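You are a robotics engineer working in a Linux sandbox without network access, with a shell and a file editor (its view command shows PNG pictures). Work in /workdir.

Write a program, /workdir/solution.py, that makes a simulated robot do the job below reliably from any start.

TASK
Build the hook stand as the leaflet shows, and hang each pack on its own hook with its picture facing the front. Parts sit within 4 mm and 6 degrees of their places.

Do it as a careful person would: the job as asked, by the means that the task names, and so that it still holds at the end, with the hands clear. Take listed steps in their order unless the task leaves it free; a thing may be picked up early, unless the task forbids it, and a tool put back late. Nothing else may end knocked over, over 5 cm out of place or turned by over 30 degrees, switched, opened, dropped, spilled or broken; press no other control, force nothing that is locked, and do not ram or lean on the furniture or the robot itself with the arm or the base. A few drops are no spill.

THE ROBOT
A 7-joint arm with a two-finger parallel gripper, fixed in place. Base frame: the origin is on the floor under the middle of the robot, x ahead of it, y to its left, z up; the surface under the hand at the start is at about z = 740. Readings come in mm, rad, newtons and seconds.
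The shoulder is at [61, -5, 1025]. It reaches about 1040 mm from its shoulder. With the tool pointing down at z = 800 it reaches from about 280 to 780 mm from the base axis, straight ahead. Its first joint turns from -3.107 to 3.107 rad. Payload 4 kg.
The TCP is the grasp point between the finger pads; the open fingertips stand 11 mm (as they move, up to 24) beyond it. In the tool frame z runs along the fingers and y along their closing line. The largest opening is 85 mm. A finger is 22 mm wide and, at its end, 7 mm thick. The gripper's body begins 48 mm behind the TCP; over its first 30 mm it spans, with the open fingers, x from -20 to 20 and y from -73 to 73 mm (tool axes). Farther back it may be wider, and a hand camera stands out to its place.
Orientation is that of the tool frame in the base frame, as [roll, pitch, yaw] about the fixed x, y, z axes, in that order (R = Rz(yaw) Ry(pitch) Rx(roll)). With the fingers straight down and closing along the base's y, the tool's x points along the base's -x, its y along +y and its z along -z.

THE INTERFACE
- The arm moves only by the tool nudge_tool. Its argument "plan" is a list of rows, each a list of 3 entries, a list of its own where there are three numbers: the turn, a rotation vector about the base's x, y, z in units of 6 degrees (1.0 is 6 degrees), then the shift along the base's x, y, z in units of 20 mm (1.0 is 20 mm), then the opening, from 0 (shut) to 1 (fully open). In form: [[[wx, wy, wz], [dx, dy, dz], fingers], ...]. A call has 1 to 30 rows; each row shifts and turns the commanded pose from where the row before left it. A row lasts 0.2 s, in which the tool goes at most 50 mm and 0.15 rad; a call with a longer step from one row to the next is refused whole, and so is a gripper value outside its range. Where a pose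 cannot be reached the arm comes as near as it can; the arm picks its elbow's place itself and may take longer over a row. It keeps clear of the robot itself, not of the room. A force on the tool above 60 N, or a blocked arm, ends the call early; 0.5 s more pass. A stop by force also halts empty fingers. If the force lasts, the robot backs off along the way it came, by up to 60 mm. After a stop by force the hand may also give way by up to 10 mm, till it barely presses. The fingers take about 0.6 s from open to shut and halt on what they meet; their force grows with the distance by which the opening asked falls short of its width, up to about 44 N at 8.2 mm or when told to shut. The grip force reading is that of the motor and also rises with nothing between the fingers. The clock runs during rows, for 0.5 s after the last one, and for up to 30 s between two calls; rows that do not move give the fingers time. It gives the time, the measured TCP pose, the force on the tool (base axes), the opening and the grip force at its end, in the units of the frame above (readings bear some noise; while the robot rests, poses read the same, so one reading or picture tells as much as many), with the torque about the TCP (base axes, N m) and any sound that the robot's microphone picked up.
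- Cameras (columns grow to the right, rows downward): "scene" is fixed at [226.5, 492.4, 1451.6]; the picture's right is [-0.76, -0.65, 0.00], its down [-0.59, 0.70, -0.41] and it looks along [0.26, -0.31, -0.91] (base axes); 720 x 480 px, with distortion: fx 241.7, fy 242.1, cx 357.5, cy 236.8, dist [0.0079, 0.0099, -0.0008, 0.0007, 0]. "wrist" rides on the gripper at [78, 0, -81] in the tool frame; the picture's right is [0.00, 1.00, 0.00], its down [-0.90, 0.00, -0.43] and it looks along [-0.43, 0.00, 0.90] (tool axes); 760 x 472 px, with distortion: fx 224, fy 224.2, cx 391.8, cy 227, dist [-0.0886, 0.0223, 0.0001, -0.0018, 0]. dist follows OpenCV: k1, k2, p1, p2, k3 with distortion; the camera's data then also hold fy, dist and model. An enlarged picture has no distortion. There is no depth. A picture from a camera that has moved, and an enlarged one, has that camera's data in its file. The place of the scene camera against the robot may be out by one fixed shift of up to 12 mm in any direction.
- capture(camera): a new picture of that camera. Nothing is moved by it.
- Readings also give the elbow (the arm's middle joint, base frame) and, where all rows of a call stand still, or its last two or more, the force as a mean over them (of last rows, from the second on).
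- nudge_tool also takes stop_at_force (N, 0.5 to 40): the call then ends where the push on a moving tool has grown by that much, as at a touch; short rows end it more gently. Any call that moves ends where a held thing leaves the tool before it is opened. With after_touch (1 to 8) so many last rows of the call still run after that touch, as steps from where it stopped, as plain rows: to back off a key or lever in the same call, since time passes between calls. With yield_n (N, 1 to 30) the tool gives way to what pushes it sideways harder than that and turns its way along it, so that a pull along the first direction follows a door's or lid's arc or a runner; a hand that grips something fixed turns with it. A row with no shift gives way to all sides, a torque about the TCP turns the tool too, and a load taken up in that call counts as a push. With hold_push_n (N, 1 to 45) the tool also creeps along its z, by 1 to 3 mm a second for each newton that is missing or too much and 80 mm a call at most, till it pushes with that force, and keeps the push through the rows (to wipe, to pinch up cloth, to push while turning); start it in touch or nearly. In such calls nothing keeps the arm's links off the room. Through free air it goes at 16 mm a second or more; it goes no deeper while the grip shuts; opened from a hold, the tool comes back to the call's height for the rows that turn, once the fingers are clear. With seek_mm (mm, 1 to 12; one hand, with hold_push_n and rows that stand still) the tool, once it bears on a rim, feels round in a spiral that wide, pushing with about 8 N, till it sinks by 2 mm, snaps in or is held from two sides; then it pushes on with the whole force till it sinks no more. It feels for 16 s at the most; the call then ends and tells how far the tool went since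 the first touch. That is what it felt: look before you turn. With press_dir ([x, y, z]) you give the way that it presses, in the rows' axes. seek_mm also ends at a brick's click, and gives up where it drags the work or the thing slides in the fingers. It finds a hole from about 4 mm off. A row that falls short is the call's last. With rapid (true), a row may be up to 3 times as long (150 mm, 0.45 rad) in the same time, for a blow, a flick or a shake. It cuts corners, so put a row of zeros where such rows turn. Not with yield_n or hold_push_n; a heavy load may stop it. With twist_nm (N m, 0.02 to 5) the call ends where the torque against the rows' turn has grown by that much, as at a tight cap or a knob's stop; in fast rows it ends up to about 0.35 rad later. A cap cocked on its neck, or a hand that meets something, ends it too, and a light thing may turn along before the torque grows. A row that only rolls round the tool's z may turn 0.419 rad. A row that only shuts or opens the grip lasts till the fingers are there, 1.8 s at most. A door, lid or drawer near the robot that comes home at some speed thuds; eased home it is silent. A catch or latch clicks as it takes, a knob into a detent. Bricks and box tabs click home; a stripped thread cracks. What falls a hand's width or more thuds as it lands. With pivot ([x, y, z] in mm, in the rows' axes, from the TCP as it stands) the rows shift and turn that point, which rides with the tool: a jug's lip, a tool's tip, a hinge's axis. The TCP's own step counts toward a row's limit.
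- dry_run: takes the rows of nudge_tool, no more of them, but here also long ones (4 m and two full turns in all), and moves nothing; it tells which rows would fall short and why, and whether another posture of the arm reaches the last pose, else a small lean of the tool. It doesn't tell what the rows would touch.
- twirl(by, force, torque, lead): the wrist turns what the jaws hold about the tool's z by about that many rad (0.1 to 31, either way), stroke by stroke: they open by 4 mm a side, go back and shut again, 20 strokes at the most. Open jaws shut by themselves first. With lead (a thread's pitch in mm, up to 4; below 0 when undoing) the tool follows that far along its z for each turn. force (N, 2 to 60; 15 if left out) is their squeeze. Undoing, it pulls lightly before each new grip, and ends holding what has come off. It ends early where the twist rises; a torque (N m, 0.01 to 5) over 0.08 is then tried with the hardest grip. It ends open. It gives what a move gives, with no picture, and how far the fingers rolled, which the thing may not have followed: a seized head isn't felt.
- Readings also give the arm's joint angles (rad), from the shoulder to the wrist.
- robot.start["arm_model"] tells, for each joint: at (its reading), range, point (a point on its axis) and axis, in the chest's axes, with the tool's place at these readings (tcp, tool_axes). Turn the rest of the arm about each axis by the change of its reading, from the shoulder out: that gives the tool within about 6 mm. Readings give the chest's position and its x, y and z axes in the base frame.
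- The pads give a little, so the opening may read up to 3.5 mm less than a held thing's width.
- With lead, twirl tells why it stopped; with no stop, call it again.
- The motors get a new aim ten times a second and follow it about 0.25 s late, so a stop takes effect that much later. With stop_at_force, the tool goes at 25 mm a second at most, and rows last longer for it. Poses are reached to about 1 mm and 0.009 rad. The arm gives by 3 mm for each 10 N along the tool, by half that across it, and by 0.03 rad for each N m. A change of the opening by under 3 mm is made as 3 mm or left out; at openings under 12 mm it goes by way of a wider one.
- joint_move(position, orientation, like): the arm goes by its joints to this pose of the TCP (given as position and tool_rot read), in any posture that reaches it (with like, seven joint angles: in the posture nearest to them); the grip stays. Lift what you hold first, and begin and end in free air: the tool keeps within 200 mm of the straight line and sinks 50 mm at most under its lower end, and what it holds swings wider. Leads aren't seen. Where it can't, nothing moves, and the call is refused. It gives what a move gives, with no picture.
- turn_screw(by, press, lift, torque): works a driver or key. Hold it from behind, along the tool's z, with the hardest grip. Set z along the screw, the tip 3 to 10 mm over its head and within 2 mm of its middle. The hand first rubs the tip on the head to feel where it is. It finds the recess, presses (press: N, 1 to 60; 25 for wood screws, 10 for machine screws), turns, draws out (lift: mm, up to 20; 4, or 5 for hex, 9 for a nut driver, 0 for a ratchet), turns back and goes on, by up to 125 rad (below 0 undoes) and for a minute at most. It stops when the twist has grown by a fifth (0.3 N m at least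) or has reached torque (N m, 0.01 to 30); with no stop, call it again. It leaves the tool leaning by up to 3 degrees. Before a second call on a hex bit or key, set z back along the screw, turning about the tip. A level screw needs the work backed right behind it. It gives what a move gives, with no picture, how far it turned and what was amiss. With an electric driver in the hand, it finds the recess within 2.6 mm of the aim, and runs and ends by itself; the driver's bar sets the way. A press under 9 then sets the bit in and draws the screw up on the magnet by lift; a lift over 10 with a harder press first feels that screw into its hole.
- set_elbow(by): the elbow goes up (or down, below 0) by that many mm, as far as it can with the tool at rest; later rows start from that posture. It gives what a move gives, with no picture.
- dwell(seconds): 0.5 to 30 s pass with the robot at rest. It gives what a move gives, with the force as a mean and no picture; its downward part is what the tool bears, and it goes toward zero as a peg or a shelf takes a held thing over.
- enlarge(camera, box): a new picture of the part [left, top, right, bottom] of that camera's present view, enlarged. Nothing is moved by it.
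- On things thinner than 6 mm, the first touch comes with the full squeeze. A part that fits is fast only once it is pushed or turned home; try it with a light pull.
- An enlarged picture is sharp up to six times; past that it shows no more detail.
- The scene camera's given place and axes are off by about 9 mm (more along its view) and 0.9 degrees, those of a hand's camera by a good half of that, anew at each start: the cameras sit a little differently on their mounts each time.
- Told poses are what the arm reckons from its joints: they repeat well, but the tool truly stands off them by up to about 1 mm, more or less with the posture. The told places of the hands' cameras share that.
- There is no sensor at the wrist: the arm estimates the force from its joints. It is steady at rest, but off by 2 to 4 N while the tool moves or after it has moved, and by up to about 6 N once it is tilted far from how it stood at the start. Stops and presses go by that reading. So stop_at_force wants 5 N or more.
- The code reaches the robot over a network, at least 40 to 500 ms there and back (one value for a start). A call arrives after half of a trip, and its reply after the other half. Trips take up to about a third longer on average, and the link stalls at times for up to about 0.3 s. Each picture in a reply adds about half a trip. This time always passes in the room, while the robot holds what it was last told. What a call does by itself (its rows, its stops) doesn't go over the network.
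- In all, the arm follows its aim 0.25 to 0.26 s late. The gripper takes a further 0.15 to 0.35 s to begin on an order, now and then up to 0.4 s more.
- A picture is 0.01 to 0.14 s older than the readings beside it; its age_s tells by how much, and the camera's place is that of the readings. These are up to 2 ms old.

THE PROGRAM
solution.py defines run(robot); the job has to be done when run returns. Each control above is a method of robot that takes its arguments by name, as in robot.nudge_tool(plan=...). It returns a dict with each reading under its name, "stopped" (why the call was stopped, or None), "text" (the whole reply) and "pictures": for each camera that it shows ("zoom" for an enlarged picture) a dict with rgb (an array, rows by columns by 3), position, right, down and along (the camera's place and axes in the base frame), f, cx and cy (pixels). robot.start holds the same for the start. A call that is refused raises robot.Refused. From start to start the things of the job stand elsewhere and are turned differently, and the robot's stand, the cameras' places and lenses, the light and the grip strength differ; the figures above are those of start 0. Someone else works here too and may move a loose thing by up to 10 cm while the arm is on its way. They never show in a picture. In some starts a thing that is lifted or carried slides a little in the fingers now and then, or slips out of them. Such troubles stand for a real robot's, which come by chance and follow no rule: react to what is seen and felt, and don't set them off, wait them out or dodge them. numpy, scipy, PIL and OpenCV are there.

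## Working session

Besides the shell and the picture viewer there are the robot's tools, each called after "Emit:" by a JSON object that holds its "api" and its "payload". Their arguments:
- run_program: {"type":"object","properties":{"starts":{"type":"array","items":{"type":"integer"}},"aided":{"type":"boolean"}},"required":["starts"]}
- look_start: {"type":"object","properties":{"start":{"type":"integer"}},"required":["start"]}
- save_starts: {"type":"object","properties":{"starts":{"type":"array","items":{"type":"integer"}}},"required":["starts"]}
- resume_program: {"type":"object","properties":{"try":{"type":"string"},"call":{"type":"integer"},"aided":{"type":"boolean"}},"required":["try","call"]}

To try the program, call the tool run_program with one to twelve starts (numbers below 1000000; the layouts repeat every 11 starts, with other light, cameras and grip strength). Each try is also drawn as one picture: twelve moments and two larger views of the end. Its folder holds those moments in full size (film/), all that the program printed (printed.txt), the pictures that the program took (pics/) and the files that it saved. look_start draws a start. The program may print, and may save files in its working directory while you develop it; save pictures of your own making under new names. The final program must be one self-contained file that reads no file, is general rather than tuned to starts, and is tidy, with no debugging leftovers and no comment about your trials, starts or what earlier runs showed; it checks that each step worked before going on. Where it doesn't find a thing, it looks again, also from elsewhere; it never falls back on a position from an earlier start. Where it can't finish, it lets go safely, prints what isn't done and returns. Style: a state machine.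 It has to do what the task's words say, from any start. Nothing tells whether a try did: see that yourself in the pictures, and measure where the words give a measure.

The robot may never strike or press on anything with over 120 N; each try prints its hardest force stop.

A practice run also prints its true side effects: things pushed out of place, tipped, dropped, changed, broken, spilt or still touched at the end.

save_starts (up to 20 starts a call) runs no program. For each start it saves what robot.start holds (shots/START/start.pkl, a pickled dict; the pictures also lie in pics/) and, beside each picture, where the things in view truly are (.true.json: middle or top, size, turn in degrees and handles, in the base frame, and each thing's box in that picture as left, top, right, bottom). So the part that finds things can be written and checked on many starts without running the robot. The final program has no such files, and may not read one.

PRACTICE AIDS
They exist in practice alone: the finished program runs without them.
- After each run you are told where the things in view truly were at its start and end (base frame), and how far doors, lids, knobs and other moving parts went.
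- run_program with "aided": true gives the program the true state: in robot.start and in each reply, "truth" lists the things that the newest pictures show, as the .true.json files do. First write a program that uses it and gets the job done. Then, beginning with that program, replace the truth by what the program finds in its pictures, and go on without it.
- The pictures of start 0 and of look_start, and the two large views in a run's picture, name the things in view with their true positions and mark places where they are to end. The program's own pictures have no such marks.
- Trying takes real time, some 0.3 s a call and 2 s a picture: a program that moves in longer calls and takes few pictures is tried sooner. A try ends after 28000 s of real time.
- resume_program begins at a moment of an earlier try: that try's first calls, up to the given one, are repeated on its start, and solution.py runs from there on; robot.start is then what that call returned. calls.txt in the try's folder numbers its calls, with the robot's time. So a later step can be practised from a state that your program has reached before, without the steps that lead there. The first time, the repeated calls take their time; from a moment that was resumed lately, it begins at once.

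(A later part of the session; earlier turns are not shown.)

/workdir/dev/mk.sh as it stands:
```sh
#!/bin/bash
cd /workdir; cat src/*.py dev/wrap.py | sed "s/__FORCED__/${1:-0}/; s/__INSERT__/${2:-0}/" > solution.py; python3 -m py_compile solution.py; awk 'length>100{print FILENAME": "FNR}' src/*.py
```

```bash
cd /workdir && cat src/f_planner.py
```

```text
# -------------------------------------------------------------------------- planning

BACK_OFF = 70.0
CLEAR_HEIGHT = TABLE_Z + 195
LOW_HEIGHTS = TABLE_Z + np.array([45, 75, 125])  # what falls from higher up may bounce far
# Leans of the hand (degrees) for which there is room at the stand.
EASY_LEAN = {POST_KIND: 30, BAR_KIND: 30, HOOK_KIND: 40, PACK_KIND: 0}
# A way to move a part: which twin of it is taken and by which grasp, where it goes (to a slot
# of the stand, or else to a pose on the bench), and the openings to take and to leave it with.
Plan = collections.namedtuple("Plan", "twin grasp slot spot take leave")
# The tool's poses before and after pushing a part along the bench.
Push = collections.namedtuple("Push", "start end")
PUSH_OPENING = 6.0
PUSHING_TIPS = Shape([(-11, 11, -10.5, 10.5, -20, 0)], spacing=5.0)
# What the hand is like on a journey: its opening, and a held body in the tool's frame.
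Cargo = collections.namedtuple("Cargo", "opening load")


def moving_bodies(tool, cargo):
    hand = hand_at(tool, cargo.opening)
    return [hand, Body(cargo.load.shape, tool @ cargo.load.pose)] if cargo.load else [hand]


def room(movers, obstacles, enough=12.0):
    """The least gap between the moving bodies and the obstacles or the bench top."""
    least = enough
    for mover in movers:
        lowest = mover.lowest
        least = min(least, lowest - TABLE_Z + 3)
        for obstacle in obstacles:
            if obstacle.highest > lowest - least:
                least = mover.clearance(obstacle, least)
            if least < 0:
                return least
    return least


def is_clear(path, cargo, obstacles, needed):
    def free(tools):
        return all(ease(tool) > -3 and room(moving_bodies(tool, cargo), obstacles, needed) >= needed
                   for tool in tools)
    return free(path[:1]) and free(subdivide(path, 16, 6))


def within_reach(tool, by_leaning):
    """The pose drawn toward the robot, or leaned outward, until the arm reaches it."""
    for _ in range(60):
        joints, stretch = posture(tool)
        if stretch < FULL_STRETCH - 4 and joints[5] < WRIST_BEND - 0.04:
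            break
        here = shift(*tool[:3, 3]) @ turn(Z_AXIS, bearing(tool[:3, 3]))
        tool = here @ (turn(Y_AXIS, -1) if by_leaning else shift(-4)) @ inverse(here) @ tool
    return tool


def shortfall(tool, cargo, height):
    return height - min(body.lowest for body in moving_bodies(tool, cargo))


def hoist(tool, cargo, obstacles, height, needed):
    """A free path from this pose up to where the hand and its load are above `height`."""
    ways = [(0, *way) for way in itertools.product((0, -0.4, 0.3), (False, True))]
    for back, slant, by_leaning in ways + [(50, 0, False), (100, 0, False)]:
        path = [tool, tool @ shift(z=-back)] if back else [tool]
        while len(path) < 16 and shortfall(path[-1], cargo, height) > 0.5:
            rise = min(25, shortfall(path[-1], cargo, height))
            step = shift(*slant * rise * outward(path[-1]), rise)
            path.append(within_reach(step @ path[-1], by_leaning))
        if is_clear(path, cargo, obstacles, needed):
            return path
    return None


def swings(start, end, cargo):
    """Yields ways between two poses on which the joints turn about evenly.

    With a load, the first keeps the tool on an arc round the robot, and so over the bench.
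    """
    first, last = posture(start)[0], posture(end)[0]
    count = math.ceil(max(gap(start, end)[0] / 35, np.abs(last - first).max() / 0.13, 1))
    steps = [(share, tool_at(first + share * (last - first)))
             for share in np.arange(1, count) / count]
    if cargo.load:
        here, there = (np.array([bearing(point), radius_of(point), point[2]])
                       for point in (start[:3, 3], end[:3, 3]))
        yield [shift(*around(*here + share * (there - here))[:3, 3] - tool[:3, 3]) @ tool
               for share, tool in steps]
    for inward in (0, 70, 150):
        yield [shift(*-inward * math.sin(math.pi * share) * outward(tool)) @ tool
               for share, tool in steps]


def crossing(start, end, cargo, obstacles, height, needed):
    """A free path between two raised poses that keeps every joint within its range."""
    for tools in swings(start, end, cargo):
        raised = [shift(z=max(0, shortfall(tool, cargo, height))) @ tool for tool in tools]
        path = [start, *(within_reach(tool, False) for tool in raised), end]
        if is_clear(path, cargo, obstacles, needed):
            return path
    return None


def route(start, end, cargo, obstacles, height=None):
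    """Three paths, up, across and down, that lead from one pose to another; or None.

    The way across lies above all things, unless another height is given.
    """
    height = height or max([CLEAR_HEIGHT]
                           + [body.highest + 12 for body in obstacles if body.shape is BAR])
    needed = min(room(moving_bodies(tool, cargo), obstacles, 9) for tool in (start, end)) - 1.5
    up, down = (hoist(tool, cargo, obstacles, height, needed)
                or hoist(tool, cargo, obstacles, height, min(needed, 1.5)) for tool in (start, end))
    across = up and down and crossing(up[-1], down[-1], cargo, obstacles, height, needed)
    return (up, across, down[::-1]) if across else None


def reach_margin(way, grasp):
    """How far inside its limits the arm stays when it takes a part along this way."""
    seat = way[-1] @ grasp.pose
    if seat[2, 2] > -0.45 or hand_at(seat, grasp.width + 2).lowest < TABLE_Z + 2:
        return -math.inf
    return min(ease(seat), ease(way[0] @ grasp.pose), ease(seat @ shift(z=-BACK_OFF)))


def reach_cost(way, grasp):
    margin = reach_margin(way, grasp)
    return 2 * max(0.0, 25 - margin) if margin > 0 else math.inf


def finger_room(part, way, grasp, obstacles):
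    """The opening with which the hand can take or leave the part there, and the gap it has."""
    seat, seated = way[-1] @ grasp.pose, Body(part.shape, way[-1])
    shut = [hand_at(pose @ grasp.pose, grasp.width + 2)
            for pose in [way[0], *subdivide(way, 12, 6)]]
    least, best = room(shut, obstacles, 6), (0.0, -math.inf)
    if least < 1.5:
        return best
    for spare in (22, 14, 8):
        opened = [hand_at(seat @ shift(z=-back), grasp.width + spare)
                  for back in np.linspace(0, BACK_OFF, 5)]
        free = min(least, room(opened, obstacles, 6), opened[0].clearance(seated, 6) + 1.5)
        if free > best[1] + 1:
            best = grasp.width + spare, free
        if free > least - 1:
            break
    return best


def lying(shape, rest):
    """The pose of a body in this attitude on the bench top, with its middle over the origin."""
    body = Body(shape, rest)
    return shift(*-body.middle[:2], TABLE_Z - body.lowest) @ rest


@contextlib.contextmanager
def supposing(part, pose):
    """Lets the part lie at this pose for the time being."""
    before, (part.pose, part.holder) = (part.pose, part.holder), (pose, None)
    yield
    part.pose, part.holder = before


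class Ground:
    """Where on the bench a part may lie; it keeps farther from tall and from urgent things."""

    def __init__(self, view, obstacles, known=()):
        self.view, self.bare = view, view.share("wood", TABLE_Z, [*obstacles, *known])
        shunned = [body for body in obstacles
                   if body.highest > TABLE_Z + 120 or getattr(body, "urgent", False)]
        self.distance = np.minimum(self._distance(obstacles), self._distance(shunned) / 3)
        top = cv2.morphologyEx(np.uint8(self.bare > 0.5), cv2.MORPH_CLOSE, np.ones((11, 11)))
        self.inland = MAP_CELL * cv2.distanceTransform(top, cv2.DIST_L2, 5)

    def _distance(self, bodies):
        free = np.ones(self.bare.shape, np.uint8)
        for body in bodies:
            cells = np.int32((body.corners[:, :2] - self.view.origin) / MAP_CELL)
            cv2.fillConvexPoly(free, cv2.convexHull(cells), 0)
        outside, inside = (cv2.distanceTransform(mask, cv2.DIST_L2, 5) for mask in (free, 1 - free))
        return MAP_CELL * (np.minimum(outside, 100) - inside)

    def bears(self, body):
        """Whether there is bench top, and nothing unknown, under and round the body."""
        rim = body.corners + 25 * unit((body.corners - body.middle) * [1, 1, 0])
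        points = [body.middle + share * (rim - body.middle) for share in (0, 0.4, 0.7, 1)]
        return self.view.look_up(self.bare, np.vstack(points)).min() > 0.5

    def stays_under(self, path, cargo):
        """Whether the load keeps over the bench top on this path."""
        safety = [self.safety(moving_bodies(tool, cargo)[1]) for tool in subdivide(path, 20, 10)]
        return min(safety) > 0.6 * min(safety[0], safety[-1])

    def safety(self, body, enough=130):
        """How far the body is from the edge of the bench and from unknown things."""
        return min(self.view.look_up(self.inland, body.middle[None])[0], enough)

    def spare(self, body):
        """How far the points of the body are from the obstacles, seen from above."""
        points = carry(body.pose, body.shape.points[::4])
        return np.minimum(self.view.look_up(self.distance, points), 40)


def pushing_poses(part, way):
    """Yields tool poses with the fingertips just behind the part, as seen along this way."""
    core, across = carry(part.pose, part.shape.core), np.cross(Z_AXIS, way)
    for lean, aside, roll, offset, height in itertools.product(
            (0, 20, 40, 55), span(60, 30), (180, 135, 225, 90, 270), (0, 7, -7), (3.5, 13.5)):
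        tool = turn(Z_AXIS, bearing(core) + aside) @ turn(Y_AXIS, -lean) @ turn(Z_AXIS, roll)
        tool = shift(*core + offset * across) @ tool @ POINT_DOWN
        tips = Body(PUSHING_TIPS, tool)
        tips.pose = shift(z=TABLE_Z + height - tips.lowest) @ tips.pose
        if part.lowest - 3 < tips.lowest < core[2] - 2:
            while (apart := tips.clearance(part, 5)) < 5:
                tips.pose = shift(*max(1, 5 - apart) * -way) @ tips.pose
            yield tips.pose @ shift(z=-fingertip(PUSH_OPENING))


class Planner:
    """Chooses grasps that suit both where a part is and where it has to go."""

    def __init__(self, bench):
        self.bench = bench

    def way_in(self, part, slot, spot):
        """The poses that lead the part to a slot of the stand, or to a spot on the bench."""
        if slot is None:
            return [shift(z=25) @ spot, spot]
        return self.bench.way_to(self.bench.place(part.kind, slot), part.kind)

    def holds(self, part, held):
        """Yields the ways to hold the part, as (cost, twin, grasp, way out)."""
        kind, spare = part.kind, part.tries or abs(part.pose[2, 2]) < 0.98
        for twin in kind.twins:
            if held:
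                yield 0, twin, held._replace(pose=inverse(twin) @ held.pose), None
                continue
            way_out = [pose @ twin for pose in self.bench.way_out(part)]
            for extra, choice in ((0, kind.grasps), (40, kind.spare_grasps if spare else ())):
                for grasp in choice:
                    cost = extra + grasp.cost + reach_cost(way_out, grasp)
                    if cost < math.inf:
                        yield cost, twin, grasp, way_out

    def choose(self, part, goals, held=None, first_fit=False, wanted=lambda goal: True):
        """The best plan for one of the goals, or None.  `held` is a grasp already taken."""
        obstacles = self.bench.obstacles(part)
        loose = [body for body in obstacles if getattr(body, "holder", None) is None
                 and body is not self.bench.foot]
        holds, ways = list(self.holds(part, held)), [self.way_in(part, *goal) for goal in goals]

        def can_rise(pose, grasp):
            cargo = Cargo(grasp.width, Body(part.shape, inverse(grasp.pose)))
            return hoist(pose @ grasp.pose, cargo, obstacles, CLEAR_HEIGHT, 1.5)

        @functools.lru_cache(maxsize=None)
        def taking(index):
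            _, _, grasp, way_out = holds[index]
            take, spare = (0, 6) if held else finger_room(part, way_out, grasp, obstacles)
            return take, spare if held or (spare > 1.5 and can_rise(way_out[0], grasp)) else 0

        @functools.lru_cache(maxsize=None)
        def usable(number):
            bodies = [Body(part.shape, pose) for pose in ways[number]]
            return room(bodies, loose) > 2 and wanted(goals[number])

        options = sorted((hold[0] + reach_cost(way, hold[2]), index, number)
                         for index, hold in enumerate(holds) for number, way in enumerate(ways))
        best, lowest = None, math.inf
        for cost, index, number in options:
            if cost >= lowest or (best and first_fit):
                break
            (_, twin, grasp, _), (take, spare) = holds[index], taking(index)
            if spare > 1.5 and usable(number):
                leave, free = finger_room(part, ways[number], grasp, obstacles)
                cost += 5 * (6 - spare) + 5 * (6 - free)
                if free > 1.5 and cost < lowest and can_rise(ways[number][0], grasp):
                    best, lowest = Plan(twin, grasp, *goals[number], take, leave), cost
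        return best

    def fitting(self, part, held=None, first_fit=False):
        """A plan that takes the part straight to a place of the stand."""
        goals = [(slot, None) for slot in self.bench.free_slots(part)]
        return self.choose(part, goals, held, first_fit)

    def free_spots(self, part, rest, view):
        """Goals on bare stretches of the bench, with the part in this attitude."""
        ground, near = Ground(view, self.bench.bodies(part)), bearing(self.bench.foot.middle)
        flat, spots = lying(part.shape, rest), []
        for angle in range(0, 360, 30):
            rated, turned = [], turn(Z_AXIS, angle) @ flat
            for offset, radius in grid(np.arange(-18, 46, 3), np.arange(380, 681, 25)):
                body = Body(part.shape, around(near + offset, radius, 0) @ turned)
                spare = ground.spare(body).min()
                if spare > 12 and body.distance_to(part) > 20 and ground.bears(body):
                    awkward = abs(offset) + abs(radius - 500) / 8 + 2 * max(0, near + offset - 75)
                    rated.append((4 * spare + ground.safety(body) - awkward, body.pose))
            spots += itertools.islice(unlike(part.shape, rated, 45), 6)
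        return [(None, body.pose) for body in sorted(spots, key=lambda body: -body.rating)]

    def stopover(self, part, view, held=None):
        """A plan that sets the part down on a free spot from which it can go to its place."""
        def leads_on(goal):
            with supposing(part, goal[1]):
                return self.fitting(part, first_fit=True) is not None

        plans = (self.choose(part, self.free_spots(part, rest, view), held, wanted=leads_on)
                 for rest in part.kind.rests if self.bench.free_slots(part))
        return next(filter(None, plans), None)

    def can_right(self, part, rests, goal):
        """Whether the part could be taken from this goal and be left in one of these attitudes."""
        def suits(grasp, rest):
            hand = hand_at(lying(part.shape, rest) @ grasp.pose, grasp.width + 8)
            return hand.pose[2, 2] < -0.47 and hand.lowest > TABLE_Z + 2

        with supposing(part, goal[1]):
            return not rests or any(
                any(suits(grasp, rest) for rest in rests)
                and finger_room(part, way_out, grasp, self.bench.obstacles(part))[1] > 3
                for _, _, grasp, way_out in self.holds(part, None))

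    def set_down(self, part, view, held=None):
        """A plan that sets the part down on a free spot, as nearly upright as can be."""
        for rank, rest in enumerate(part.kind.rests):
            better = () if held else part.kind.rests[:rank]
            plan = self.choose(part, self.free_spots(part, rest, view), held,
                               wanted=functools.partial(self.can_right, part, better))
            if plan:
                return plan
        return None

    def lets_pass(self, part, ground, path, cargo):
        """Whether the part may be carried along this path, below the tops of things."""
        obstacles = self.bench.bodies(part) + self.bench.strangers
        return is_clear(path, cargo, obstacles, 18) and ground.stays_under(path, cargo)

    def low_route(self, part, ground, start, end, cargo):
        """A route from one spot of the bench to another that keeps the part low; or None."""
        for height in LOW_HEIGHTS:
            paths = route(start, end, cargo, self.bench.obstacles(part), height)
            if paths and self.lets_pass(part, ground, paths[1], cargo):
                return paths
        return None

    def inland_route(self, part, ground, start, end, cargo):
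        """A route on which the part leaves the edge of the bench as it rises; or None."""
        def merit(tool):
            safety = ground.safety(Body(part.shape, tool @ cargo.load.pose), 200)
            return safety - gap(start, tool)[0] / 4 - gap(tool, end)[0] / 8

        obstacles = self.bench.obstacles(part)
        above = shift(z=max(0, shortfall(start, cargo, CLEAR_HEIGHT))) @ start
        tops = [shift(*offset) @ above for offset in grid(span(150, 30), span(150, 30))]
        tops = sorted((top for top in tops if merit(top) > merit(above) + 15), key=merit)
        ups = [hoist(start, cargo, obstacles, height, 3) for height in LOW_HEIGHTS]
        for top, up in itertools.product(tops[::-1], filter(None, ups)):
            if self.lets_pass(part, ground, [top, up[-1]], cargo):
                paths = route(top, end, cargo, obstacles)
                return paths and (up + paths[0], *paths[1:])
        return None

    def drop_offs(self, part, view, cargo):
        """Yields tool poses, pointing down, that hold the part a little above a free spot."""
        for _, spot in self.free_spots(part, POINT_DOWN @ cargo.load.pose, view):
            tool = spot @ inverse(cargo.load.pose)
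            path = [shift(z=shortfall(tool, cargo, TABLE_Z + height)) @ tool for height in (45, 5)]
            if is_clear(path, cargo, self.bench.obstacles(part), 5):
                yield path[0]

    def push(self, part, view):
        """A push that brings a part that cannot be taken to where there is more room for it."""
        obstacles, cargo = self.bench.obstacles(part), Cargo(PUSH_OPENING, None)
        ground = Ground(view, self.bench.bodies(part), [part])

        def freedom(body):
            spare, far = ground.spare(body), abs(radius_of(body.middle) - 520)
            return (spare.min() + spare.mean() - max(0, far - 120)) / 2

        def brushing(pose):
            return room([Body(part.shape, shift(z=3) @ pose)], obstacles, 2)

        moves, now = [], freedom(part)
        futile = [push.end[:3, 3] - push.start[:3, 3] for place, push in part.pushes
                  if math.dist(place, part.middle) < 10]
        for angle in range(0, 360, 20):
            way = turn(Z_AXIS, angle)[:3, 0]
            if any(way @ unit(earlier) > 0.7 for earlier in futile):
                continue
            for length in range(15, 181, 15):
                body = Body(part.shape, shift(*length * way) @ part.pose)
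                if brushing(body.pose) < brushing(part.pose) - 1.5:
                    break
                if ground.bears(body):
                    moves.append((freedom(body) - now - length / 20, angle, length))

        @functools.lru_cache(maxsize=None)
        def starts(angle):
            free = (tool for tool in pushing_poses(part, turn(Z_AXIS, angle)[:3, 0])
                    if ease(tool) > 0 and is_clear([tool], cargo, [part], 4)
                    and is_clear([tool, tool @ shift(z=-BACK_OFF)], cargo, [*obstacles, part], 2))
            return list(itertools.islice(free, 12))

        for _, angle, length in sorted((move for move in moves if move[0] > 0), reverse=True):
            for start in starts(angle):
                end = shift(*(length + 7) * turn(Z_AXIS, angle)[:3, 0]) @ start
                above = [tool @ shift(z=-BACK_OFF) for tool in (start, end)]
                if (is_clear([start, end, above[1]], cargo, obstacles, 2) and
                        all(hoist(tool, cargo, obstacles, CLEAR_HEIGHT, 2) for tool in above)):
                    return Push(start, end)
        return None

    def making_room(self, part, view):
        """The part to set aside so that the hand may get at this one, and the plan for that."""
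        def leeway(other):
            return part.clearance(other, 200) - 0.9 * (other.highest - part.lowest)

        bench = self.bench
        near = [body for body in bench.bodies(part) if body in bench.parts and leeway(body) < 10]
        for other in sorted(near, key=leeway):
            while bench.borne_by(other):
                other = min(bench.borne_by(other), key=leeway)
            plan = other is not part and self.set_down(other, view)
            if plan:
                return other, plan
        return None

    def easy_grasps(self, parts):
        """Grasps of these parts that leave room at the stand and, on the block, can be had."""
        kind = parts[0].kind
        easy = [grasp for grasp in kind.grasps if abs(grasp.lean) <= EASY_LEAN[kind]]
        for way in [self.bench.way_out(part) for part in parts if part.holder]:
            ways = [[pose @ twin for pose in way] for twin in kind.twins]
            easy = [grasp for grasp in easy if any(reach_margin(way, grasp) > 3 for way in ways)]
        return sorted(easy, key=lambda grasp: grasp.cost)

    def reach_test(self):
        """A test of whether the arm reaches all places of a stand on a foot at some pose."""
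        places = []
        for step in self.bench.steps[::-1]:
            kind, easy = step[0].kind, self.easy_grasps(step)
            drawn = [self.bench.drawn_place(kind, slot) for slot in range(len(step))]
            places += [(shift(*kind.way_in[0]) @ place, place, easy) for place in drawn if easy]

        def test(foot, margin):
            return all(any(reach_margin([foot @ before, foot @ place], grasp) > margin
                           for grasp in easy) for before, place, easy in places)
        return test

    def foot_goal(self, obstacles):
        """The nearest free pose of the foot at which the whole stand is well within reach."""
        foot, in_reach = self.bench.foot, self.reach_test()
        moves = sorted(grid(np.arange(6, 121, 6), span(60, 20), span(16, 4)),
                       key=lambda move: move[0] + abs(move[1]) / 20 + 2 * abs(move[2]))
        for margin, (distance, aside, spin) in itertools.product((18, 8), moves):
            back = -distance * turn(Z_AXIS, bearing(foot.middle) + aside)[:3, 0]
            goal = shift(*back) @ foot.pose @ turn(Z_AXIS, spin)
            if in_reach(goal, margin) and not self.in_the_way(goal, obstacles):
                return goal
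        return None

    def in_the_way(self, goal, obstacles):
        """The obstacles that the foot would brush on its way to this pose."""
        foot = self.bench.foot
        sweep = [Body(FOOT, pose) for pose in subdivide([foot.pose, goal], 15, 6)]
        return [other for other in obstacles
                if min(body.clearance(other, 6) for body in sweep) < foot.clearance(other, 6) - 0.5]

    def drag(self, goal):
        """A plan that takes the socket that is farther from its goal there.

        The foot swings about its other socket meanwhile.
        """
        foot = self.bench.foot
        now, then = (carry(pose, [socket[:3, 3] for socket in SOCKETS])
                     for pose in (foot.pose, goal))
        obstacles = self.bench.bodies(foot)
        for end in np.argsort(-np.linalg.norm(then - now, axis=1)):
            along = (then[end] - now[1 - end]) * (2 * end - 1)
            spot = shift(*then[end]) @ turn(Z_AXIS, math.degrees(math.atan2(along[1], along[0])))
            spot = spot @ inverse(SOCKETS[end])
            for grasp in sorted(FOOT_KIND.grasps, key=lambda grasp: grasp.cost):
                if (grasp.pose[0, 3] > 0) == end and reach_margin([spot, foot.pose], grasp) > 3:
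                    (take, spare), (leave, free) = (finger_room(foot, [pose], grasp, obstacles)
                                                    for pose in (foot.pose, spot))
                    if min(spare, free) > 1.5:
                        return Plan(UPRIGHT, grasp, None, spot, take, leave)
        return None

    def straddle(self):
        """A plan that puts the open fingers astride the fitted bar, between two hooks."""
        bar, place = self.bench.bar, self.bench.place(BAR_KIND, 0)
        for grasp in sorted(BETWEEN_HOOKS, key=lambda one: one.cost + reach_cost([place], one)):
            opening, free = finger_room(bar, [place], grasp, self.bench.bodies(bar))
            if free > 1.5 and reach_margin([place], grasp) > 3:
                return Plan(UPRIGHT, grasp, 0, None, opening, opening)
        return None


def viewpoints(body, camera_place, start, obstacles, retry=0):
    """Poses that give the hand camera a good view of the body, the best first, with the sight.

    For each retry the order is a different one.
    """
    rated, now, chance = [], posture(start)[0], np.random.default_rng(retry)
    points = carry(body.pose, body.shape.points[::8])
    for roll, lean, aside, farther in itertools.product(
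            (180, 135, 225, 90, 270, 50, 310), (-20, 0, 20, 40), (0, -0.5, 0.5), (0, 40, 90)):
        tool = turn(Z_AXIS, bearing(body.middle)) @ turn(Y_AXIS, -lean) @ turn(Z_AXIS, roll)
        tool = tool @ POINT_DOWN
        sight = tool[:3, :3] @ unit(np.array([-0.14, aside, 1]))
        eye = body.middle - (max(200, 2.0 * body.shape.radius) + farther) * sight
        tool[:3, 3] = eye - tool[:3, :3] @ camera_place[:3, 3]
        if ease(tool) > 8 and sight[2] < -0.7:
            cost = (15 * np.abs(posture(tool)[0] - now).max() + farther / 4 + abs(lean) / 4
                    + 10 * abs(aside) + (chance.uniform(0, 50) if retry else 0))
            if body.shape is PACK:
                cost += 200 * max(0, 0.5 - abs(body.pose[:3, 1] @ sight))
            hidden = np.any([other.blocks(eye, points) for other in obstacles
                             if other is not body], axis=0)
            rated.append((cost + 150 * hidden.mean(), tool, sight))
    for _, tool, sight in sorted(rated, key=lambda view: view[0]):
        hand = hand_at(tool, FULL_OPENING)
        if hand.lowest > TABLE_Z + 122 and room([hand], obstacles, 25) >= 25:
            yield tool, sight
```

```bash
cd /workdir && sed -n 1,340p src/g_job.py
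```

```text
# --------------------------------------------------------------------- state machine

State = enum.Enum("State", """CALIBRATE FIND_FOOT SURVEY SEEK SET_FOOT CHOOSE PUSH APPROACH GRIP
                           CARRY INSERT SET_DOWN UNLOAD RELEASE VERIFY STRAIGHTEN REVIEW PARK
                           DONE""")
# How far things are sought from where they should be: shifts (mm) and turns (degrees).
ON_BENCH = [(8, 8, 0, 0, 0, 5), (30, 30, 0, 0, 0, 12)]
ON_STAND = [(6, 6, 0, 0, 0, 2), (30, 30, 0, 0, 0, 6)]
BAR_SWAY = [(2, 3, 0, 0, 0, 1)]
JUST_TAKEN = [(2, 1, 1, 0.5, 1, 0.5), (9, 1, 1, 0.5, 1, 0.5)]
IN_HAND = [(slide, 1, slide, 0.5, swing, 0.5)
           for slide, swing in ((2, 2), (7, 5), (22, 3), (14, 18), (5, 5))]
FAR_IN_HAND = [(35, 1, 35, 0.5, 60, 0.5), (5, 2, 5, 4, 5, 4)]
# Shifts of the way in, one for each attempt with the same hold.
DITHERS = [(0, 0, 0), (0, 0, 0), (1, 1, 2), (-1, -1, -2), (1, -1, -1), (-1, 1, 1)]
# Where the bench is looked at from: bearings from the foot's, radius and height.
SURVEYS = [((26, 0, -28), 440, 1270), ((-14, 14, 40), 420, 1160), ((20, -10, -45), 520, 1200)]
CLEAR_SIGHTING = 0.63
FREE_AIR = 1130.0  # the height from which the arm may move by its joints
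TRIES_PER_PART = 15
TROUBLES_IN_ALL = 30


def overview(direction, radius=440, height=1270):
    place = around(min(direction, LEFTMOST_HIGH), radius, height)
    return place @ turn(Y_AXIS, -10) @ HALF_TURN @ POINT_DOWN


def retreat(path, tool):
    """The poses of the path that the tool has passed, the latest first."""
    left = gap(tool, path[-1])[0]
    return [path[0], *(pose for pose in path[1:] if gap(pose, path[-1])[0] > left)][::-1]


class Job:
    """Each state is a method that does one step, checks it and names the next state."""

    def __init__(self, robot):
        self.robot = robot
        self.arm = Arm(robot)
        self.camera = Camera(robot, self.arm)
        self.bench = Bench()
        self.planner = Planner(self.bench)
        self.direction = 0.0  # the bearing round which the bench is surveyed
        self.view = None  # the latest map of the bench
        self.first_view, self.first_poses = None, {}
        self.keep_out = []  # where something unknown may lie
        self.part = self.plan = None  # what is being worked on, and how
        self.load = None  # the held part, in the tool's frame
        self.misses = 0  # attempts that failed with the present hold
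        self.troubles = 0
        self.straightened = False

    def run(self):
        state = State.CALIBRATE
        while state is not State.DONE:
            try:
                state = getattr(self, state.name.lower())()
            except (Trouble, self.robot.Refused, ValueError, cv2.error) as trouble:
                print(f"{state.name}: {trouble}")
                state = self.recover(state, trouble)
        undone = [part.name for part in self.bench.parts if not part.home]
        print("Not in place: " + ", ".join(undone) if undone else "The stand is complete.")

    def recover(self, state, trouble):
        self.troubles += 1
        self.keep_out = []
        self.bench.doubt()
        if self.part and not isinstance(trouble, Moved):
            self.part.tries += 1
            self.misses += 2
        if state is State.PARK:
            return State.DONE
        if self.troubles > TROUBLES_IN_ALL:
            return State.PARK
        if state in (State.FIND_FOOT, State.CALIBRATE):
            return state if self.troubles < 4 else State.PARK
        return State.SURVEY

    # Moving.

    @property
    def cargo(self):
        return Cargo(self.arm.opening, self.load)

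    def obstacles(self):
        if self.load:
            return self.bench.obstacles(self.part)
        return self.bench.bodies() + self.keep_out

    def go(self, poses, **options):
        """Moves the tool and makes sure that a held part came along."""
        arrived = self.arm.move(poses, **options) if len(poses) else True
        if self.load:
            self.part.pose = self.arm.pose @ self.load.pose
            if not self.gripping():
                self.load = None
                self.part.lose()
                raise Trouble(f"the {self.part.name} has left the fingers")
        return arrived

    def gripping(self):
        grasp = self.plan.grasp
        return max(grasp.width - 5, grasp.ask + 0.6) < self.arm.width < grasp.width + 3

    def paths_to(self, target):
        return route(self.arm.aim, target, self.cargo, self.obstacles())

    def travel(self, target, watch=False, paths=None):
        """Goes up, across and down; with `watch` it looks at the bench before going down."""
        paths = paths or self.paths_to(target)
        if not paths:
            raise Trouble("no free way")
        up, across, down = paths
        arrived = self.go(up[1:] + across[1:])
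        if self.arm.askew and self.arm.pose[2, 3] > FREE_AIR:
            self.arm.unwind(across[-1])
        if self.arm.askew:
            self.arm.raise_elbow()
        if not arrived:
            raise Trouble("stopped on the way")
        if watch:
            self.watch()
        if not self.go(down[1:], guard=15, settle=3):
            self.go(retreat(down, self.arm.pose))
            raise Trouble("stopped on the way down")

    # Looking.

    def measure(self, thing, frame, freedoms, picture, enough=1.0):
        """The best fit of the thing's outline; the farther off it is, the better it has to be."""
        best = thing
        for freedom in freedoms:
            found = locate(best, frame, freedom, [picture], self.bench.bodies(thing), rivals=6)
            if best is thing or found.merit > best.merit + 0.13 * min(found.distance_to(best), 8):
                best = found
            if best.rating > enough:
                break
        return best

    def measure_at_rest(self, thing, picture):
        if thing.holder:
            pivot = thing.pose @ shift(*thing.kind.pivot)
            return self.measure(thing, pivot, [thing.kind.play], picture)
        return self.measure(thing, shift(*thing.middle), ON_BENCH, picture)

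    def measure_in_hand(self, freedoms, margin=14, enough=1.0):
        pads = self.arm.pose @ shift(z=fingertip(self.plan.grasp.width) - 12)
        picture = self.camera.close_up(self.part.corners, margin)
        return self.measure(self.part, pads, freedoms, picture, enough)

    def measure_load(self, freedoms=IN_HAND):
        """Measures how the part sits in the fingers; returns how far it has slid."""
        part, found = self.part, self.measure_in_hand(freedoms)
        if found.rating < CLEAR_SIGHTING:
            found = self.measure_in_hand(FAR_IN_HAND, margin=50)
        if found.rating < CLEAR_SIGHTING:
            raise Trouble(f"cannot make out the {part.name} in the fingers")
        slid = found.distance_to(part)
        part.pose, self.load.pose = found.pose, inverse(self.arm.pose) @ found.pose
        return slid

    def has_arrived(self, place, enough):
        """Whether the part is at this place, going by the arm and by what can still be seen."""
        if np.linalg.norm(self.part.offset_from(place)) > 5:
            return False
        found = self.measure_in_hand(IN_HAND[:2], enough=enough)
        allowed = 5 if found.rating > 0.8 else 8
        return found.rating > enough and found.distance_to(self.part) < allowed

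    def measure_stand(self):
        foot, picture = self.bench.foot, self.camera.close_up(self.bench.foot.corners)
        found = self.measure(foot, shift(*foot.middle), ON_STAND, picture)
        if found.rating < CLEAR_SIGHTING:
            raise Moved("the foot is not where it was")
        self.bench.move(foot, found.pose)

    def measure_play(self):
        """Takes the stand to be where its bar shows it, which sways a little on the posts."""
        foot, bar = self.bench.foot, self.bench.bar
        found = self.measure(bar, shift(*bar.middle), BAR_SWAY, self.camera.close_up(bar.corners))
        if found.rating > CLEAR_SIGHTING and found.distance_to(bar) < 6:
            self.bench.move(foot, found.pose @ inverse(bar.pose) @ foot.pose)

    def on_view(self, thing, picture):
        """Whether the picture shows enough of the thing to judge where it is."""
        length = sum(outline.weights.sum()
                     for outline in outlines(thing, [picture], self.bench.bodies(thing)))
        return length > 2.5 * thing.shape.radius and picture.inside(picture.project(thing.middle))

    def standing_free(self):
        """The things that stand by themselves and can be told from afar."""
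        return [thing for thing in self.bench.things if thing.kind.patch and not thing.holder
                and not (self.load and thing is self.part)]

    def watch(self):
        """Makes sure that the things in view still stand where they did."""
        picture = self.camera.wide()
        for thing in self.standing_free():
            if thing.pose is not None and self.on_view(thing, picture):
                found = self.measure(thing, shift(*thing.middle), ON_BENCH[:1], picture)
                if found.rating < 0.55 or gap(found.pose, thing.pose)[0] > 6:
                    raise Moved(f"the {thing.name} is not where it was")

    def find(self, thing):
        """Finds a thing in the latest map; True if it is there."""
        bench = self.bench
        if thing.pose is not None:
            found = locate(thing, shift(*thing.middle), ON_BENCH[0], self.view.pictures,
                           bench.bodies(thing))
            if found.rating > 0.62:
                if gap(found.pose, thing.pose)[0] > 4:
                    bench.move(thing, found.pose)
                return True
        others = [body for body in bench.bodies(thing) if not bench.holds(thing, body)]
        found = search(thing, self.view, others)
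        if not found:
            return False
        if thing is bench.block and thing.pose is None:
            for part, seat in zip(bench.posts + bench.hooks, BLOCK_HOLES + BLOCK_RAIL):
                part.pose, part.holder = found.pose @ seat, thing
            thing.pose = found.pose
        bench.move(thing, found.pose)
        thing.facing_known = thing.kind is not PACK_KIND
        return True

    def map_strangers(self):
        """Notes what else the latest map shows, provided that all parts are accounted for."""
        if not self.load and all(part.pose is not None for part in self.bench.parts):
            self.bench.strangers = strangers(self.view, self.bench.bodies())

    def close_ups(self, thing, count=3):
        """Yields pictures of the thing, each from another side."""
        self.arm.opening = FULL_OPENING
        taken = []
        for tool, sight in viewpoints(thing, self.camera.place, self.arm.aim, self.obstacles(),
                                      self.part.searches):
            if all(sight @ other < 0.85 for other in taken) and self.paths_to(tool):
                self.travel(tool)
                yield self.camera.close_up(thing.corners, 25)
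                taken.append(sight)
                if len(taken) == count:
                    return

    def read_facing(self, pack, picture):
        """Turns the pack's pose so that its picture is at the front; True if it was not."""
        front = faces_front(pack, picture, self.bench.bodies(pack), self.bench.white)
        pack.facing_known |= front is not None
        if front is False:
            pack.pose = pack.pose @ HALF_TURN
        return front is False

    def inspect_pack(self, pack):
        for picture in self.close_ups(pack):
            found = self.measure_at_rest(pack, picture)
            if found.rating < CLEAR_SIGHTING:
                pack.lose()
                raise Trouble(f"the {pack.name} is not where it was")
            pack.pose = found.pose
            self.read_facing(pack, picture)
            if pack.facing_known:
                pack.searches = 0
                return
        pack.searches += 1
        raise Trouble(f"cannot tell which way the {pack.name} faces")

    def confirm(self, part, pictures, slack=1.0):
        """Looks at a part that was put somewhere, until it is seen to sit there well."""
        bench, seen = self.bench, False
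        for picture in pictures:
            found = self.measure_at_rest(part, picture)
            if found.rating < CLEAR_SIGHTING:
                continue
            seen, part.pose = True, found.pose
            if not part.holder:
                return
            if not bench.sits_well(part, slack):
                self.measure_stand()
                part.pose = found.pose
            if part.kind is PACK_KIND:
                self.read_facing(part, picture)
            if bench.sits_well(part, slack):
                part.home, part.doubtful = True, False
                if part.kind in (POST_KIND, BAR_KIND):
                    part.pose = bench.place(part.kind, part.slot)
                return
        part.home = False
        if not seen:
            part.lose()
        raise Trouble(f"the {part.name} is not as it was put")

    # Handling.

    def hover_over(self, thing, plan):
        """Brings the open hand near its grasp and measures the thing from there."""
        self.arm.opening = plan.take
        self.travel(thing.pose @ plan.grasp.pose @ shift(z=-BACK_OFF), watch=True)
        picture = self.camera.close_up(thing.corners, 20)
        found = self.measure_at_rest(thing, picture)
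        if found.rating < CLEAR_SIGHTING or gap(found.pose, thing.pose)[0] > 10:
            if thing is self.part:
                thing.lose()
            raise Trouble(f"the {thing.name} is not where it was")
        self.bench.move(thing, found.pose)
        return picture

    def take(self, thing):
        """Shuts the fingers on the thing; where that fails, the hand draws back."""
        grasp = self.plan.grasp
        seat = thing.pose @ grasp.pose
        self.go([seat @ shift(z=-BACK_OFF)], step=15, settle=0)
        if self.go([seat], step=8, guard=10):
            self.arm.set_opening(grasp.ask)
            if self.gripping():
                return
        self.let_go(self.plan.take)
        raise Trouble(f"could not take hold of the {thing.name}")

    def let_go(self, opening):
        self.arm.set_opening(opening)
        self.load = None
        self.go([self.arm.aim @ shift(z=-20), self.arm.aim @ shift(z=-BACK_OFF)], step=12, settle=3)

    def adopt(self, plan):
        """Takes up a plan; from now on the part is known by the twin that the plan uses."""
        self.plan = plan
        self.part.pose = self.part.pose @ plan.twin
        if self.load:
            self.load.pose = self.load.pose @ plan.twin
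        return State.CARRY if self.load else State.APPROACH

    def way_in(self):
        return self.planner.way_in(self.part, self.plan.slot, self.plan.spot)

    # States.

    def calibrate(self):
        """Looks at the open fingers from a few places to learn how the camera sits on the hand."""
```

```bash
cd /workdir && sed -n 341,700p src/g_job.py
```

```text
        start, pictures = min(bearing(self.arm.pose[:3, 3]), LEFTMOST_HIGH - 24), []
        self.arm.opening = FULL_OPENING
        rise = max(0, FREE_AIR - self.arm.aim[2, 3])
        self.go([within_reach(shift(z=rise) @ self.arm.aim, False)])
        for offset in (0, -25, 25, -50):
            if self.arm.askew:
                self.arm.unwind(overview(start + offset))
        for offset in (0, 12, 24, -12):
            self.travel(overview(start + offset))
            pictures = pictures[-1:] + [self.camera.fingers()]
            pads = locate(Body(PADS, UPRIGHT), UPRIGHT, (16, 16, 16, 1.5, 1.5, 1.5), pictures, [],
                          rivals=6)
            if len(pictures) > 1 and pads.rating > 0.85:
                refine(pads, UPRIGHT, np.repeat([9, 0.03], 3), pictures, [], (0.5, 0.4, 0.3))
                self.camera.place = inverse(pads.pose) @ self.camera.place
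                return State.FIND_FOOT
        raise Trouble("cannot make out the fingers")

    def find_foot(self):
        start = bearing(self.arm.pose[:3, 3])
        for direction in sorted(range(-130, 81, 30), key=lambda angle: abs(angle - start)):
            self.travel(overview(direction))
            picture = self.camera.wide()
            found = search(self.bench.foot, TopView([picture], white_of([picture])), [])
            if found:
                self.bench.foot.pose, self.direction = found.pose, bearing(found.middle)
                return State.SURVEY
        raise Trouble("the foot is nowhere to be seen")

    def survey(self):
        """Finds the things that stand free, looking from further places while one is missing."""
        bench, pictures = self.bench, []
        self.arm.opening = self.arm.opening if self.load else FULL_OPENING
        missing = [thing for thing in self.standing_free()
                   if thing.pose is not None or not self.first_view]
        for offsets, radius, height in SURVEYS:
            for offset in offsets:
                self.travel(overview(self.direction + offset, radius, height))
                pictures.append(self.camera.wide())
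            bench.white = white_of(pictures)
            self.view = TopView(pictures, bench.white)
            missing = [thing for thing in missing if not self.find(thing)]
            bench.leaflets = bench.leaflets or search_leaflets(self.view, bench.bodies())
            if not missing:
                break
        for thing in missing:
            if thing in bench.parts:
                thing.lose()
            elif thing.pose is None:
                raise Trouble(f"the {thing.name} is nowhere to be seen")
        if not self.first_view:
            self.first_view = self.view
            self.first_poses = {part: part.pose for part in bench.parts}
        self.map_strangers()
        return State.CHOOSE

    def seek(self):
        """Looks closely for a lost part, at its place and wherever the bench has changed."""
        part, bench, best = self.part, self.bench, None
        changes = Changes(self.view, self.first_view, Body(part.shape, self.first_poses[part]))
        known = [other for other in bench.parts if other.pose is not None]
        places, half = bench.open_places(part), 0.8 * part.shape.radius + 8
        spots = [place.middle for place in places
                 if part.lost_at is not None and math.dist(place.middle, part.lost_at) < 60][:1]
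        colour = "foreign" if part.searches % 2 else part.colour
        spots += itertools.islice(changes.spots(colour, known, part.shape.radius),
                                  4 + 2 * min(part.searches, 2))
        for spot in spots:
            self.keep_out = [Body(Shape([(-half, half) * 3], spacing=8), shift(*spot))]
            pictures = list(self.close_ups(self.keep_out[0]))
            found = pictures and identify(part, spot, pictures, bench.bodies(), changes, places)
            if found and (best is None or found.rating > best.rating):
                best = found
                if best.rating > 0.68:
                    break
        self.keep_out = []
        if not best:
            part.tries, part.searches = part.tries + 2, part.searches + 1
            raise Trouble(f"the {part.name} is nowhere to be seen")
        part.pose, part.urgent, part.searches = best.pose, True, 0
        self.map_strangers()
        if not part.facing_known:
            self.inspect_pack(part)
        bench.settle(part)
        return State.CHOOSE

    def set_foot(self):
        """Draws the foot nearer by its sockets, since the stand would be out of reach."""
        foot, planner = self.bench.foot, self.planner
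        self.part = None
        foot.tries += 1
        others, loose = self.bench.bodies(foot), [self.bench.bar, *self.bench.packs]
        goal = planner.foot_goal(others)
        if goal is None:
            return self.clear_way(planner.foot_goal(self.bench.bodies(foot, *loose)), others)
        self.first_view = None
        for _ in SOCKETS:
            self.plan = planner.drag(goal)
            if not self.plan:
                break
            self.hover_over(foot, self.plan)
            self.take(foot)
            self.go([self.plan.spot @ self.plan.grasp.pose], step=5, guard=25)
            self.bench.move(foot, laid_flat(self.arm.pose @ inverse(self.plan.grasp.pose)))
            self.let_go(self.plan.leave)
            self.measure_stand()
        return State.SURVEY

    def clear_way(self, goal, others):
        """Plans to set aside a part that keeps the foot from this goal."""
        for self.part in self.planner.in_the_way(goal, others) if goal is not None else ():
            plan = self.planner.set_down(self.part, self.view)
            if plan:
                return self.adopt(plan)
        return State.CHOOSE

    def choose(self):
        """Takes the next part in the leaflet's order and plans its move."""
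        bench, planner = self.bench, self.planner
        if self.load:
            return self.replan()
        for self.part in bench.parts:
            if self.part.pose is None and self.part.tries < TRIES_PER_PART:
                return State.SEEK
        if bench.to_review():
            return State.REVIEW
        if (not any(part.holder is bench.foot for part in bench.parts) and bench.foot.tries < 3
                and not planner.reach_test()(bench.foot.pose, 6)):
            return State.SET_FOOT
        due = [part for part in bench.parts
               if not part.home and part.pose is not None and part.tries < TRIES_PER_PART]
        # Packs go from the middle, while there is room beside that hook.
        due.sort(key=lambda part: (part.slot != 1, part.tries, radius_of(part.middle)))
        groups = [[part] for part in due if part.urgent]
        groups += [[part for part in due if part in step and bench.free_slots(part)]
                   for step in bench.steps]
        for group in groups:
            state = self.plan_for(group)
            if state:
                return state
        self.part = None
        return State.PARK if due or self.straightened else State.STRAIGHTEN

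    def plan_for(self, group):
        """Plans the simplest move that gets one of the parts on; None where there is none."""
        planner, parts = self.planner, [part for part in group if not self.bench.borne_by(part)]
        for self.part in parts:
            if not self.part.facing_known:
                self.inspect_pack(self.part)
            plan = planner.fitting(self.part)
            if plan:
                return self.adopt(plan)
        for detour, self.part in itertools.product((planner.stopover, planner.set_down), parts):
            plan = detour(self.part, self.view)
            if plan:
                self.part.tries += 1
                return self.adopt(plan)
        for self.part in parts:
            self.plan = not self.part.holder and planner.push(self.part, self.view)
            if self.plan:
                return State.PUSH
        for part in group:
            aside = planner.making_room(part, self.view)
            if aside:
                part.tries, part.urgent, self.part = part.tries + 1, True, aside[0]
                return self.adopt(aside[1])
        return None

    def replan(self):
        """Plans anew for the part as it now sits in the fingers."""
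        part, planner = self.part, self.planner
        held = self.plan.grasp._replace(pose=inverse(self.load.pose))
        plan = ((self.misses < len(DITHERS) and planner.fitting(part, held))
                or planner.stopover(part, self.view, held)
                or planner.set_down(part, self.view, held))
        return self.adopt(plan) if plan else State.UNLOAD

    def push(self):
        """Pushes a part that cannot be taken out into the open, where it is sought anew."""
        start, end = self.plan
        self.part.tries += 1
        self.part.pushes.append((self.part.middle, self.plan))
        self.arm.opening = PUSH_OPENING
        self.travel(start @ shift(z=-BACK_OFF), watch=True)
        if self.go([start], step=8, guard=8):
            self.go([end], step=4, guard=6)
            self.go([shift(*4 * unit(start[:3, 3] - end[:3, 3])) @ self.arm.aim], settle=0)
        self.let_go(PUSH_OPENING)
        self.part.lose()
        return State.SURVEY

    def approach(self):
        part = self.part
        picture = self.hover_over(part, self.plan)
        if part.kind is PACK_KIND and self.read_facing(part, picture):
            part.tries += 1
            return State.CHOOSE
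        way_out, obstacles = self.bench.way_out(part), self.bench.obstacles(part)
        if finger_room(part, way_out, self.plan.grasp, obstacles)[1] < 0.5:
            part.tries += 1
            return State.CHOOSE
        return State.GRIP

    def grip(self):
        """Takes the part, looks how it sits in the fingers, and lifts it clear."""
        part = self.part
        self.take(part)
        self.bench.vacated.append(Body(part.shape, part.pose))
        self.load, self.misses = Body(part.shape, inverse(self.plan.grasp.pose)), 0
        part.pose = self.arm.pose @ self.load.pose
        with contextlib.suppress(Trouble):  # the stand may be in the way; it is measured again
            self.measure_load(JUST_TAKEN)
        way = [pose @ inverse(self.load.pose) for pose in self.bench.way_out(part)]
        if not self.go(way[-2::-1], step=8, guard=14):
            self.go(way[-1:], step=8, guard=14)
            self.let_go(self.plan.take)
            raise Trouble(f"the {part.name} does not come free")
        part.holder, part.home, part.urgent = None, False, False
        return State.CARRY

    def carry(self):
        """Takes the part to its goal so that, should it slip, it is likely to stay on the bench."""
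        target, to_bench = self.way_in()[0] @ inverse(self.load.pose), self.plan.slot is None
        ground = Ground(self.view, self.bench.bodies(self.part), self.bench.vacated)
        journey = self.part, ground, self.arm.aim, target, self.cargo
        low = to_bench and self.planner.low_route(*journey)
        self.travel(target, watch=not low, paths=low or self.planner.inland_route(*journey))
        return State.SET_DOWN if to_bench else State.INSERT

    def insert(self):
        """Measures part and place, leads the part in gently and checks that it has arrived."""
        part, kind, bench = self.part, self.part.kind, self.bench
        slid = self.measure_load()
        if slid > 10:
            self.misses += 1
            return State.CHOOSE
        self.measure_stand()
        if kind is HOOK_KIND:
            self.measure_play()
        way, dither = self.way_in(), shift(*bench.foot.pose[:3, :3] @ DITHERS[self.misses])
        tools = [dither @ pose @ inverse(self.load.pose) for pose in way]
        self.go(tools[:1], step=10)
        self.go([tool for tool in tools[1:-1] for _ in range(3)]
                + [shift(z=-kind.press) @ tools[-1]], step=6, guard=kind.guard, settle=3)
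        # The stand hides much of the part now; a hold that has stood a first attempt is trusted.
        if self.has_arrived(way[-1], 0.45 if self.misses and slid < 3 else 0.56):
            return State.RELEASE
        print(f"INSERT: the {part.name} did not go in")
        part.tries += 1
        self.misses += 1
        back = [tool for tool in retreat(tools, self.arm.pose) for _ in range(2)]
        if not self.go(back, step=6, guard=10):
            return State.RELEASE  # it is wedged in its place, and settles once it is free
        return State.INSERT if self.misses < len(DITHERS) else State.CHOOSE

    def set_down(self):
        """Lowers the part onto the bench; where it cannot be made out, until it touches."""
        try:
            depth = 2
            if self.measure_load() > 10 and self.misses < 2 * len(DITHERS):
                self.misses += 1
                return State.CHOOSE
        except Trouble:
            depth = 15
        above, down = (pose @ inverse(self.load.pose) for pose in self.way_in())
        self.go([above], step=10, settle=0)
        self.go([shift(z=-depth) @ down], step=2.5, guard=6, settle=3)
        return State.RELEASE

    def unload(self):
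        """Puts down a part for which there is no plan; it is then sought as it has come to lie."""
        part = self.part
        tools = self.planner.drop_offs(part, self.view, self.cargo)
        with contextlib.suppress(Trouble, StopIteration):
            self.travel(next(tool for tool in tools if self.paths_to(tool)))
        if self.load:
            self.arm.move([shift(z=TABLE_Z - part.lowest) @ self.arm.aim], step=2.5, guard=6)
            self.let_go(self.plan.grasp.width + 16)
        part.tries += 1
        part.lose()
        return State.SURVEY

    def release(self):
        part = self.part
        part.pose = self.way_in()[-1]
        if self.plan.slot is not None:
            part.slot, part.holder, self.straightened = self.plan.slot, self.bench.foot, False
        self.let_go(self.plan.leave)
        return State.VERIFY

    def verify(self):
        """Looks whether the part has stayed where it was put."""
        first = self.camera.close_up(self.part.corners, 20)
        self.confirm(self.part, itertools.chain([first], self.close_ups(self.part, 2)))
        return State.CHOOSE

    def straighten(self):
        """Eases the bar back with a finger, for the packs draw the posts forward in their play."""
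        bench = self.bench
        plan = all(part.home for part in bench.parts) and self.planner.straddle()
        if plan:
            self.arm.opening = plan.take
            self.travel(bench.place(BAR_KIND, 0) @ plan.grasp.pose @ shift(z=-BACK_OFF))
            self.measure_stand()
            seat = bench.place(BAR_KIND, 0) @ plan.grasp.pose
            touch, pushed = (shift(*bench.foot.pose[:3, 1] * (plan.take / 2 - 4 + y)) @ seat
                             for y in (-5, 5.5))
            self.go([seat @ shift(z=-BACK_OFF)], step=15, settle=0)
            if self.go([seat], step=8, guard=10):
                self.go([blend(seat, touch, 0.5), pushed], step=1.5, guard=8)
                self.go([touch], step=0.6, settle=0)
                self.go([seat], step=3, settle=0)
            self.let_go(plan.take)
        self.straightened = True
        bench.doubt()
        return State.CHOOSE

    def review(self):
        """Looks once more at a part that was in its place."""
        self.part = self.bench.to_review()[0]
        self.confirm(self.part, self.close_ups(self.part), slack=1.75)
        return State.CHOOSE

    def park(self):
        """Puts down what is still held and takes the hand away."""
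        if self.load:
            self.unload()
        self.travel(overview(bearing(self.arm.pose[:3, 3])))
        return State.DONE


def run(robot):
    Job(robot).run()
```

```bash
cd /workdir && bash dev/mk.sh 0.35 0 && sed -i 's/^TRIES_PER_PART = 15/TRIES_PER_PART = 9/' solution.py
```

```text
(no output)
```

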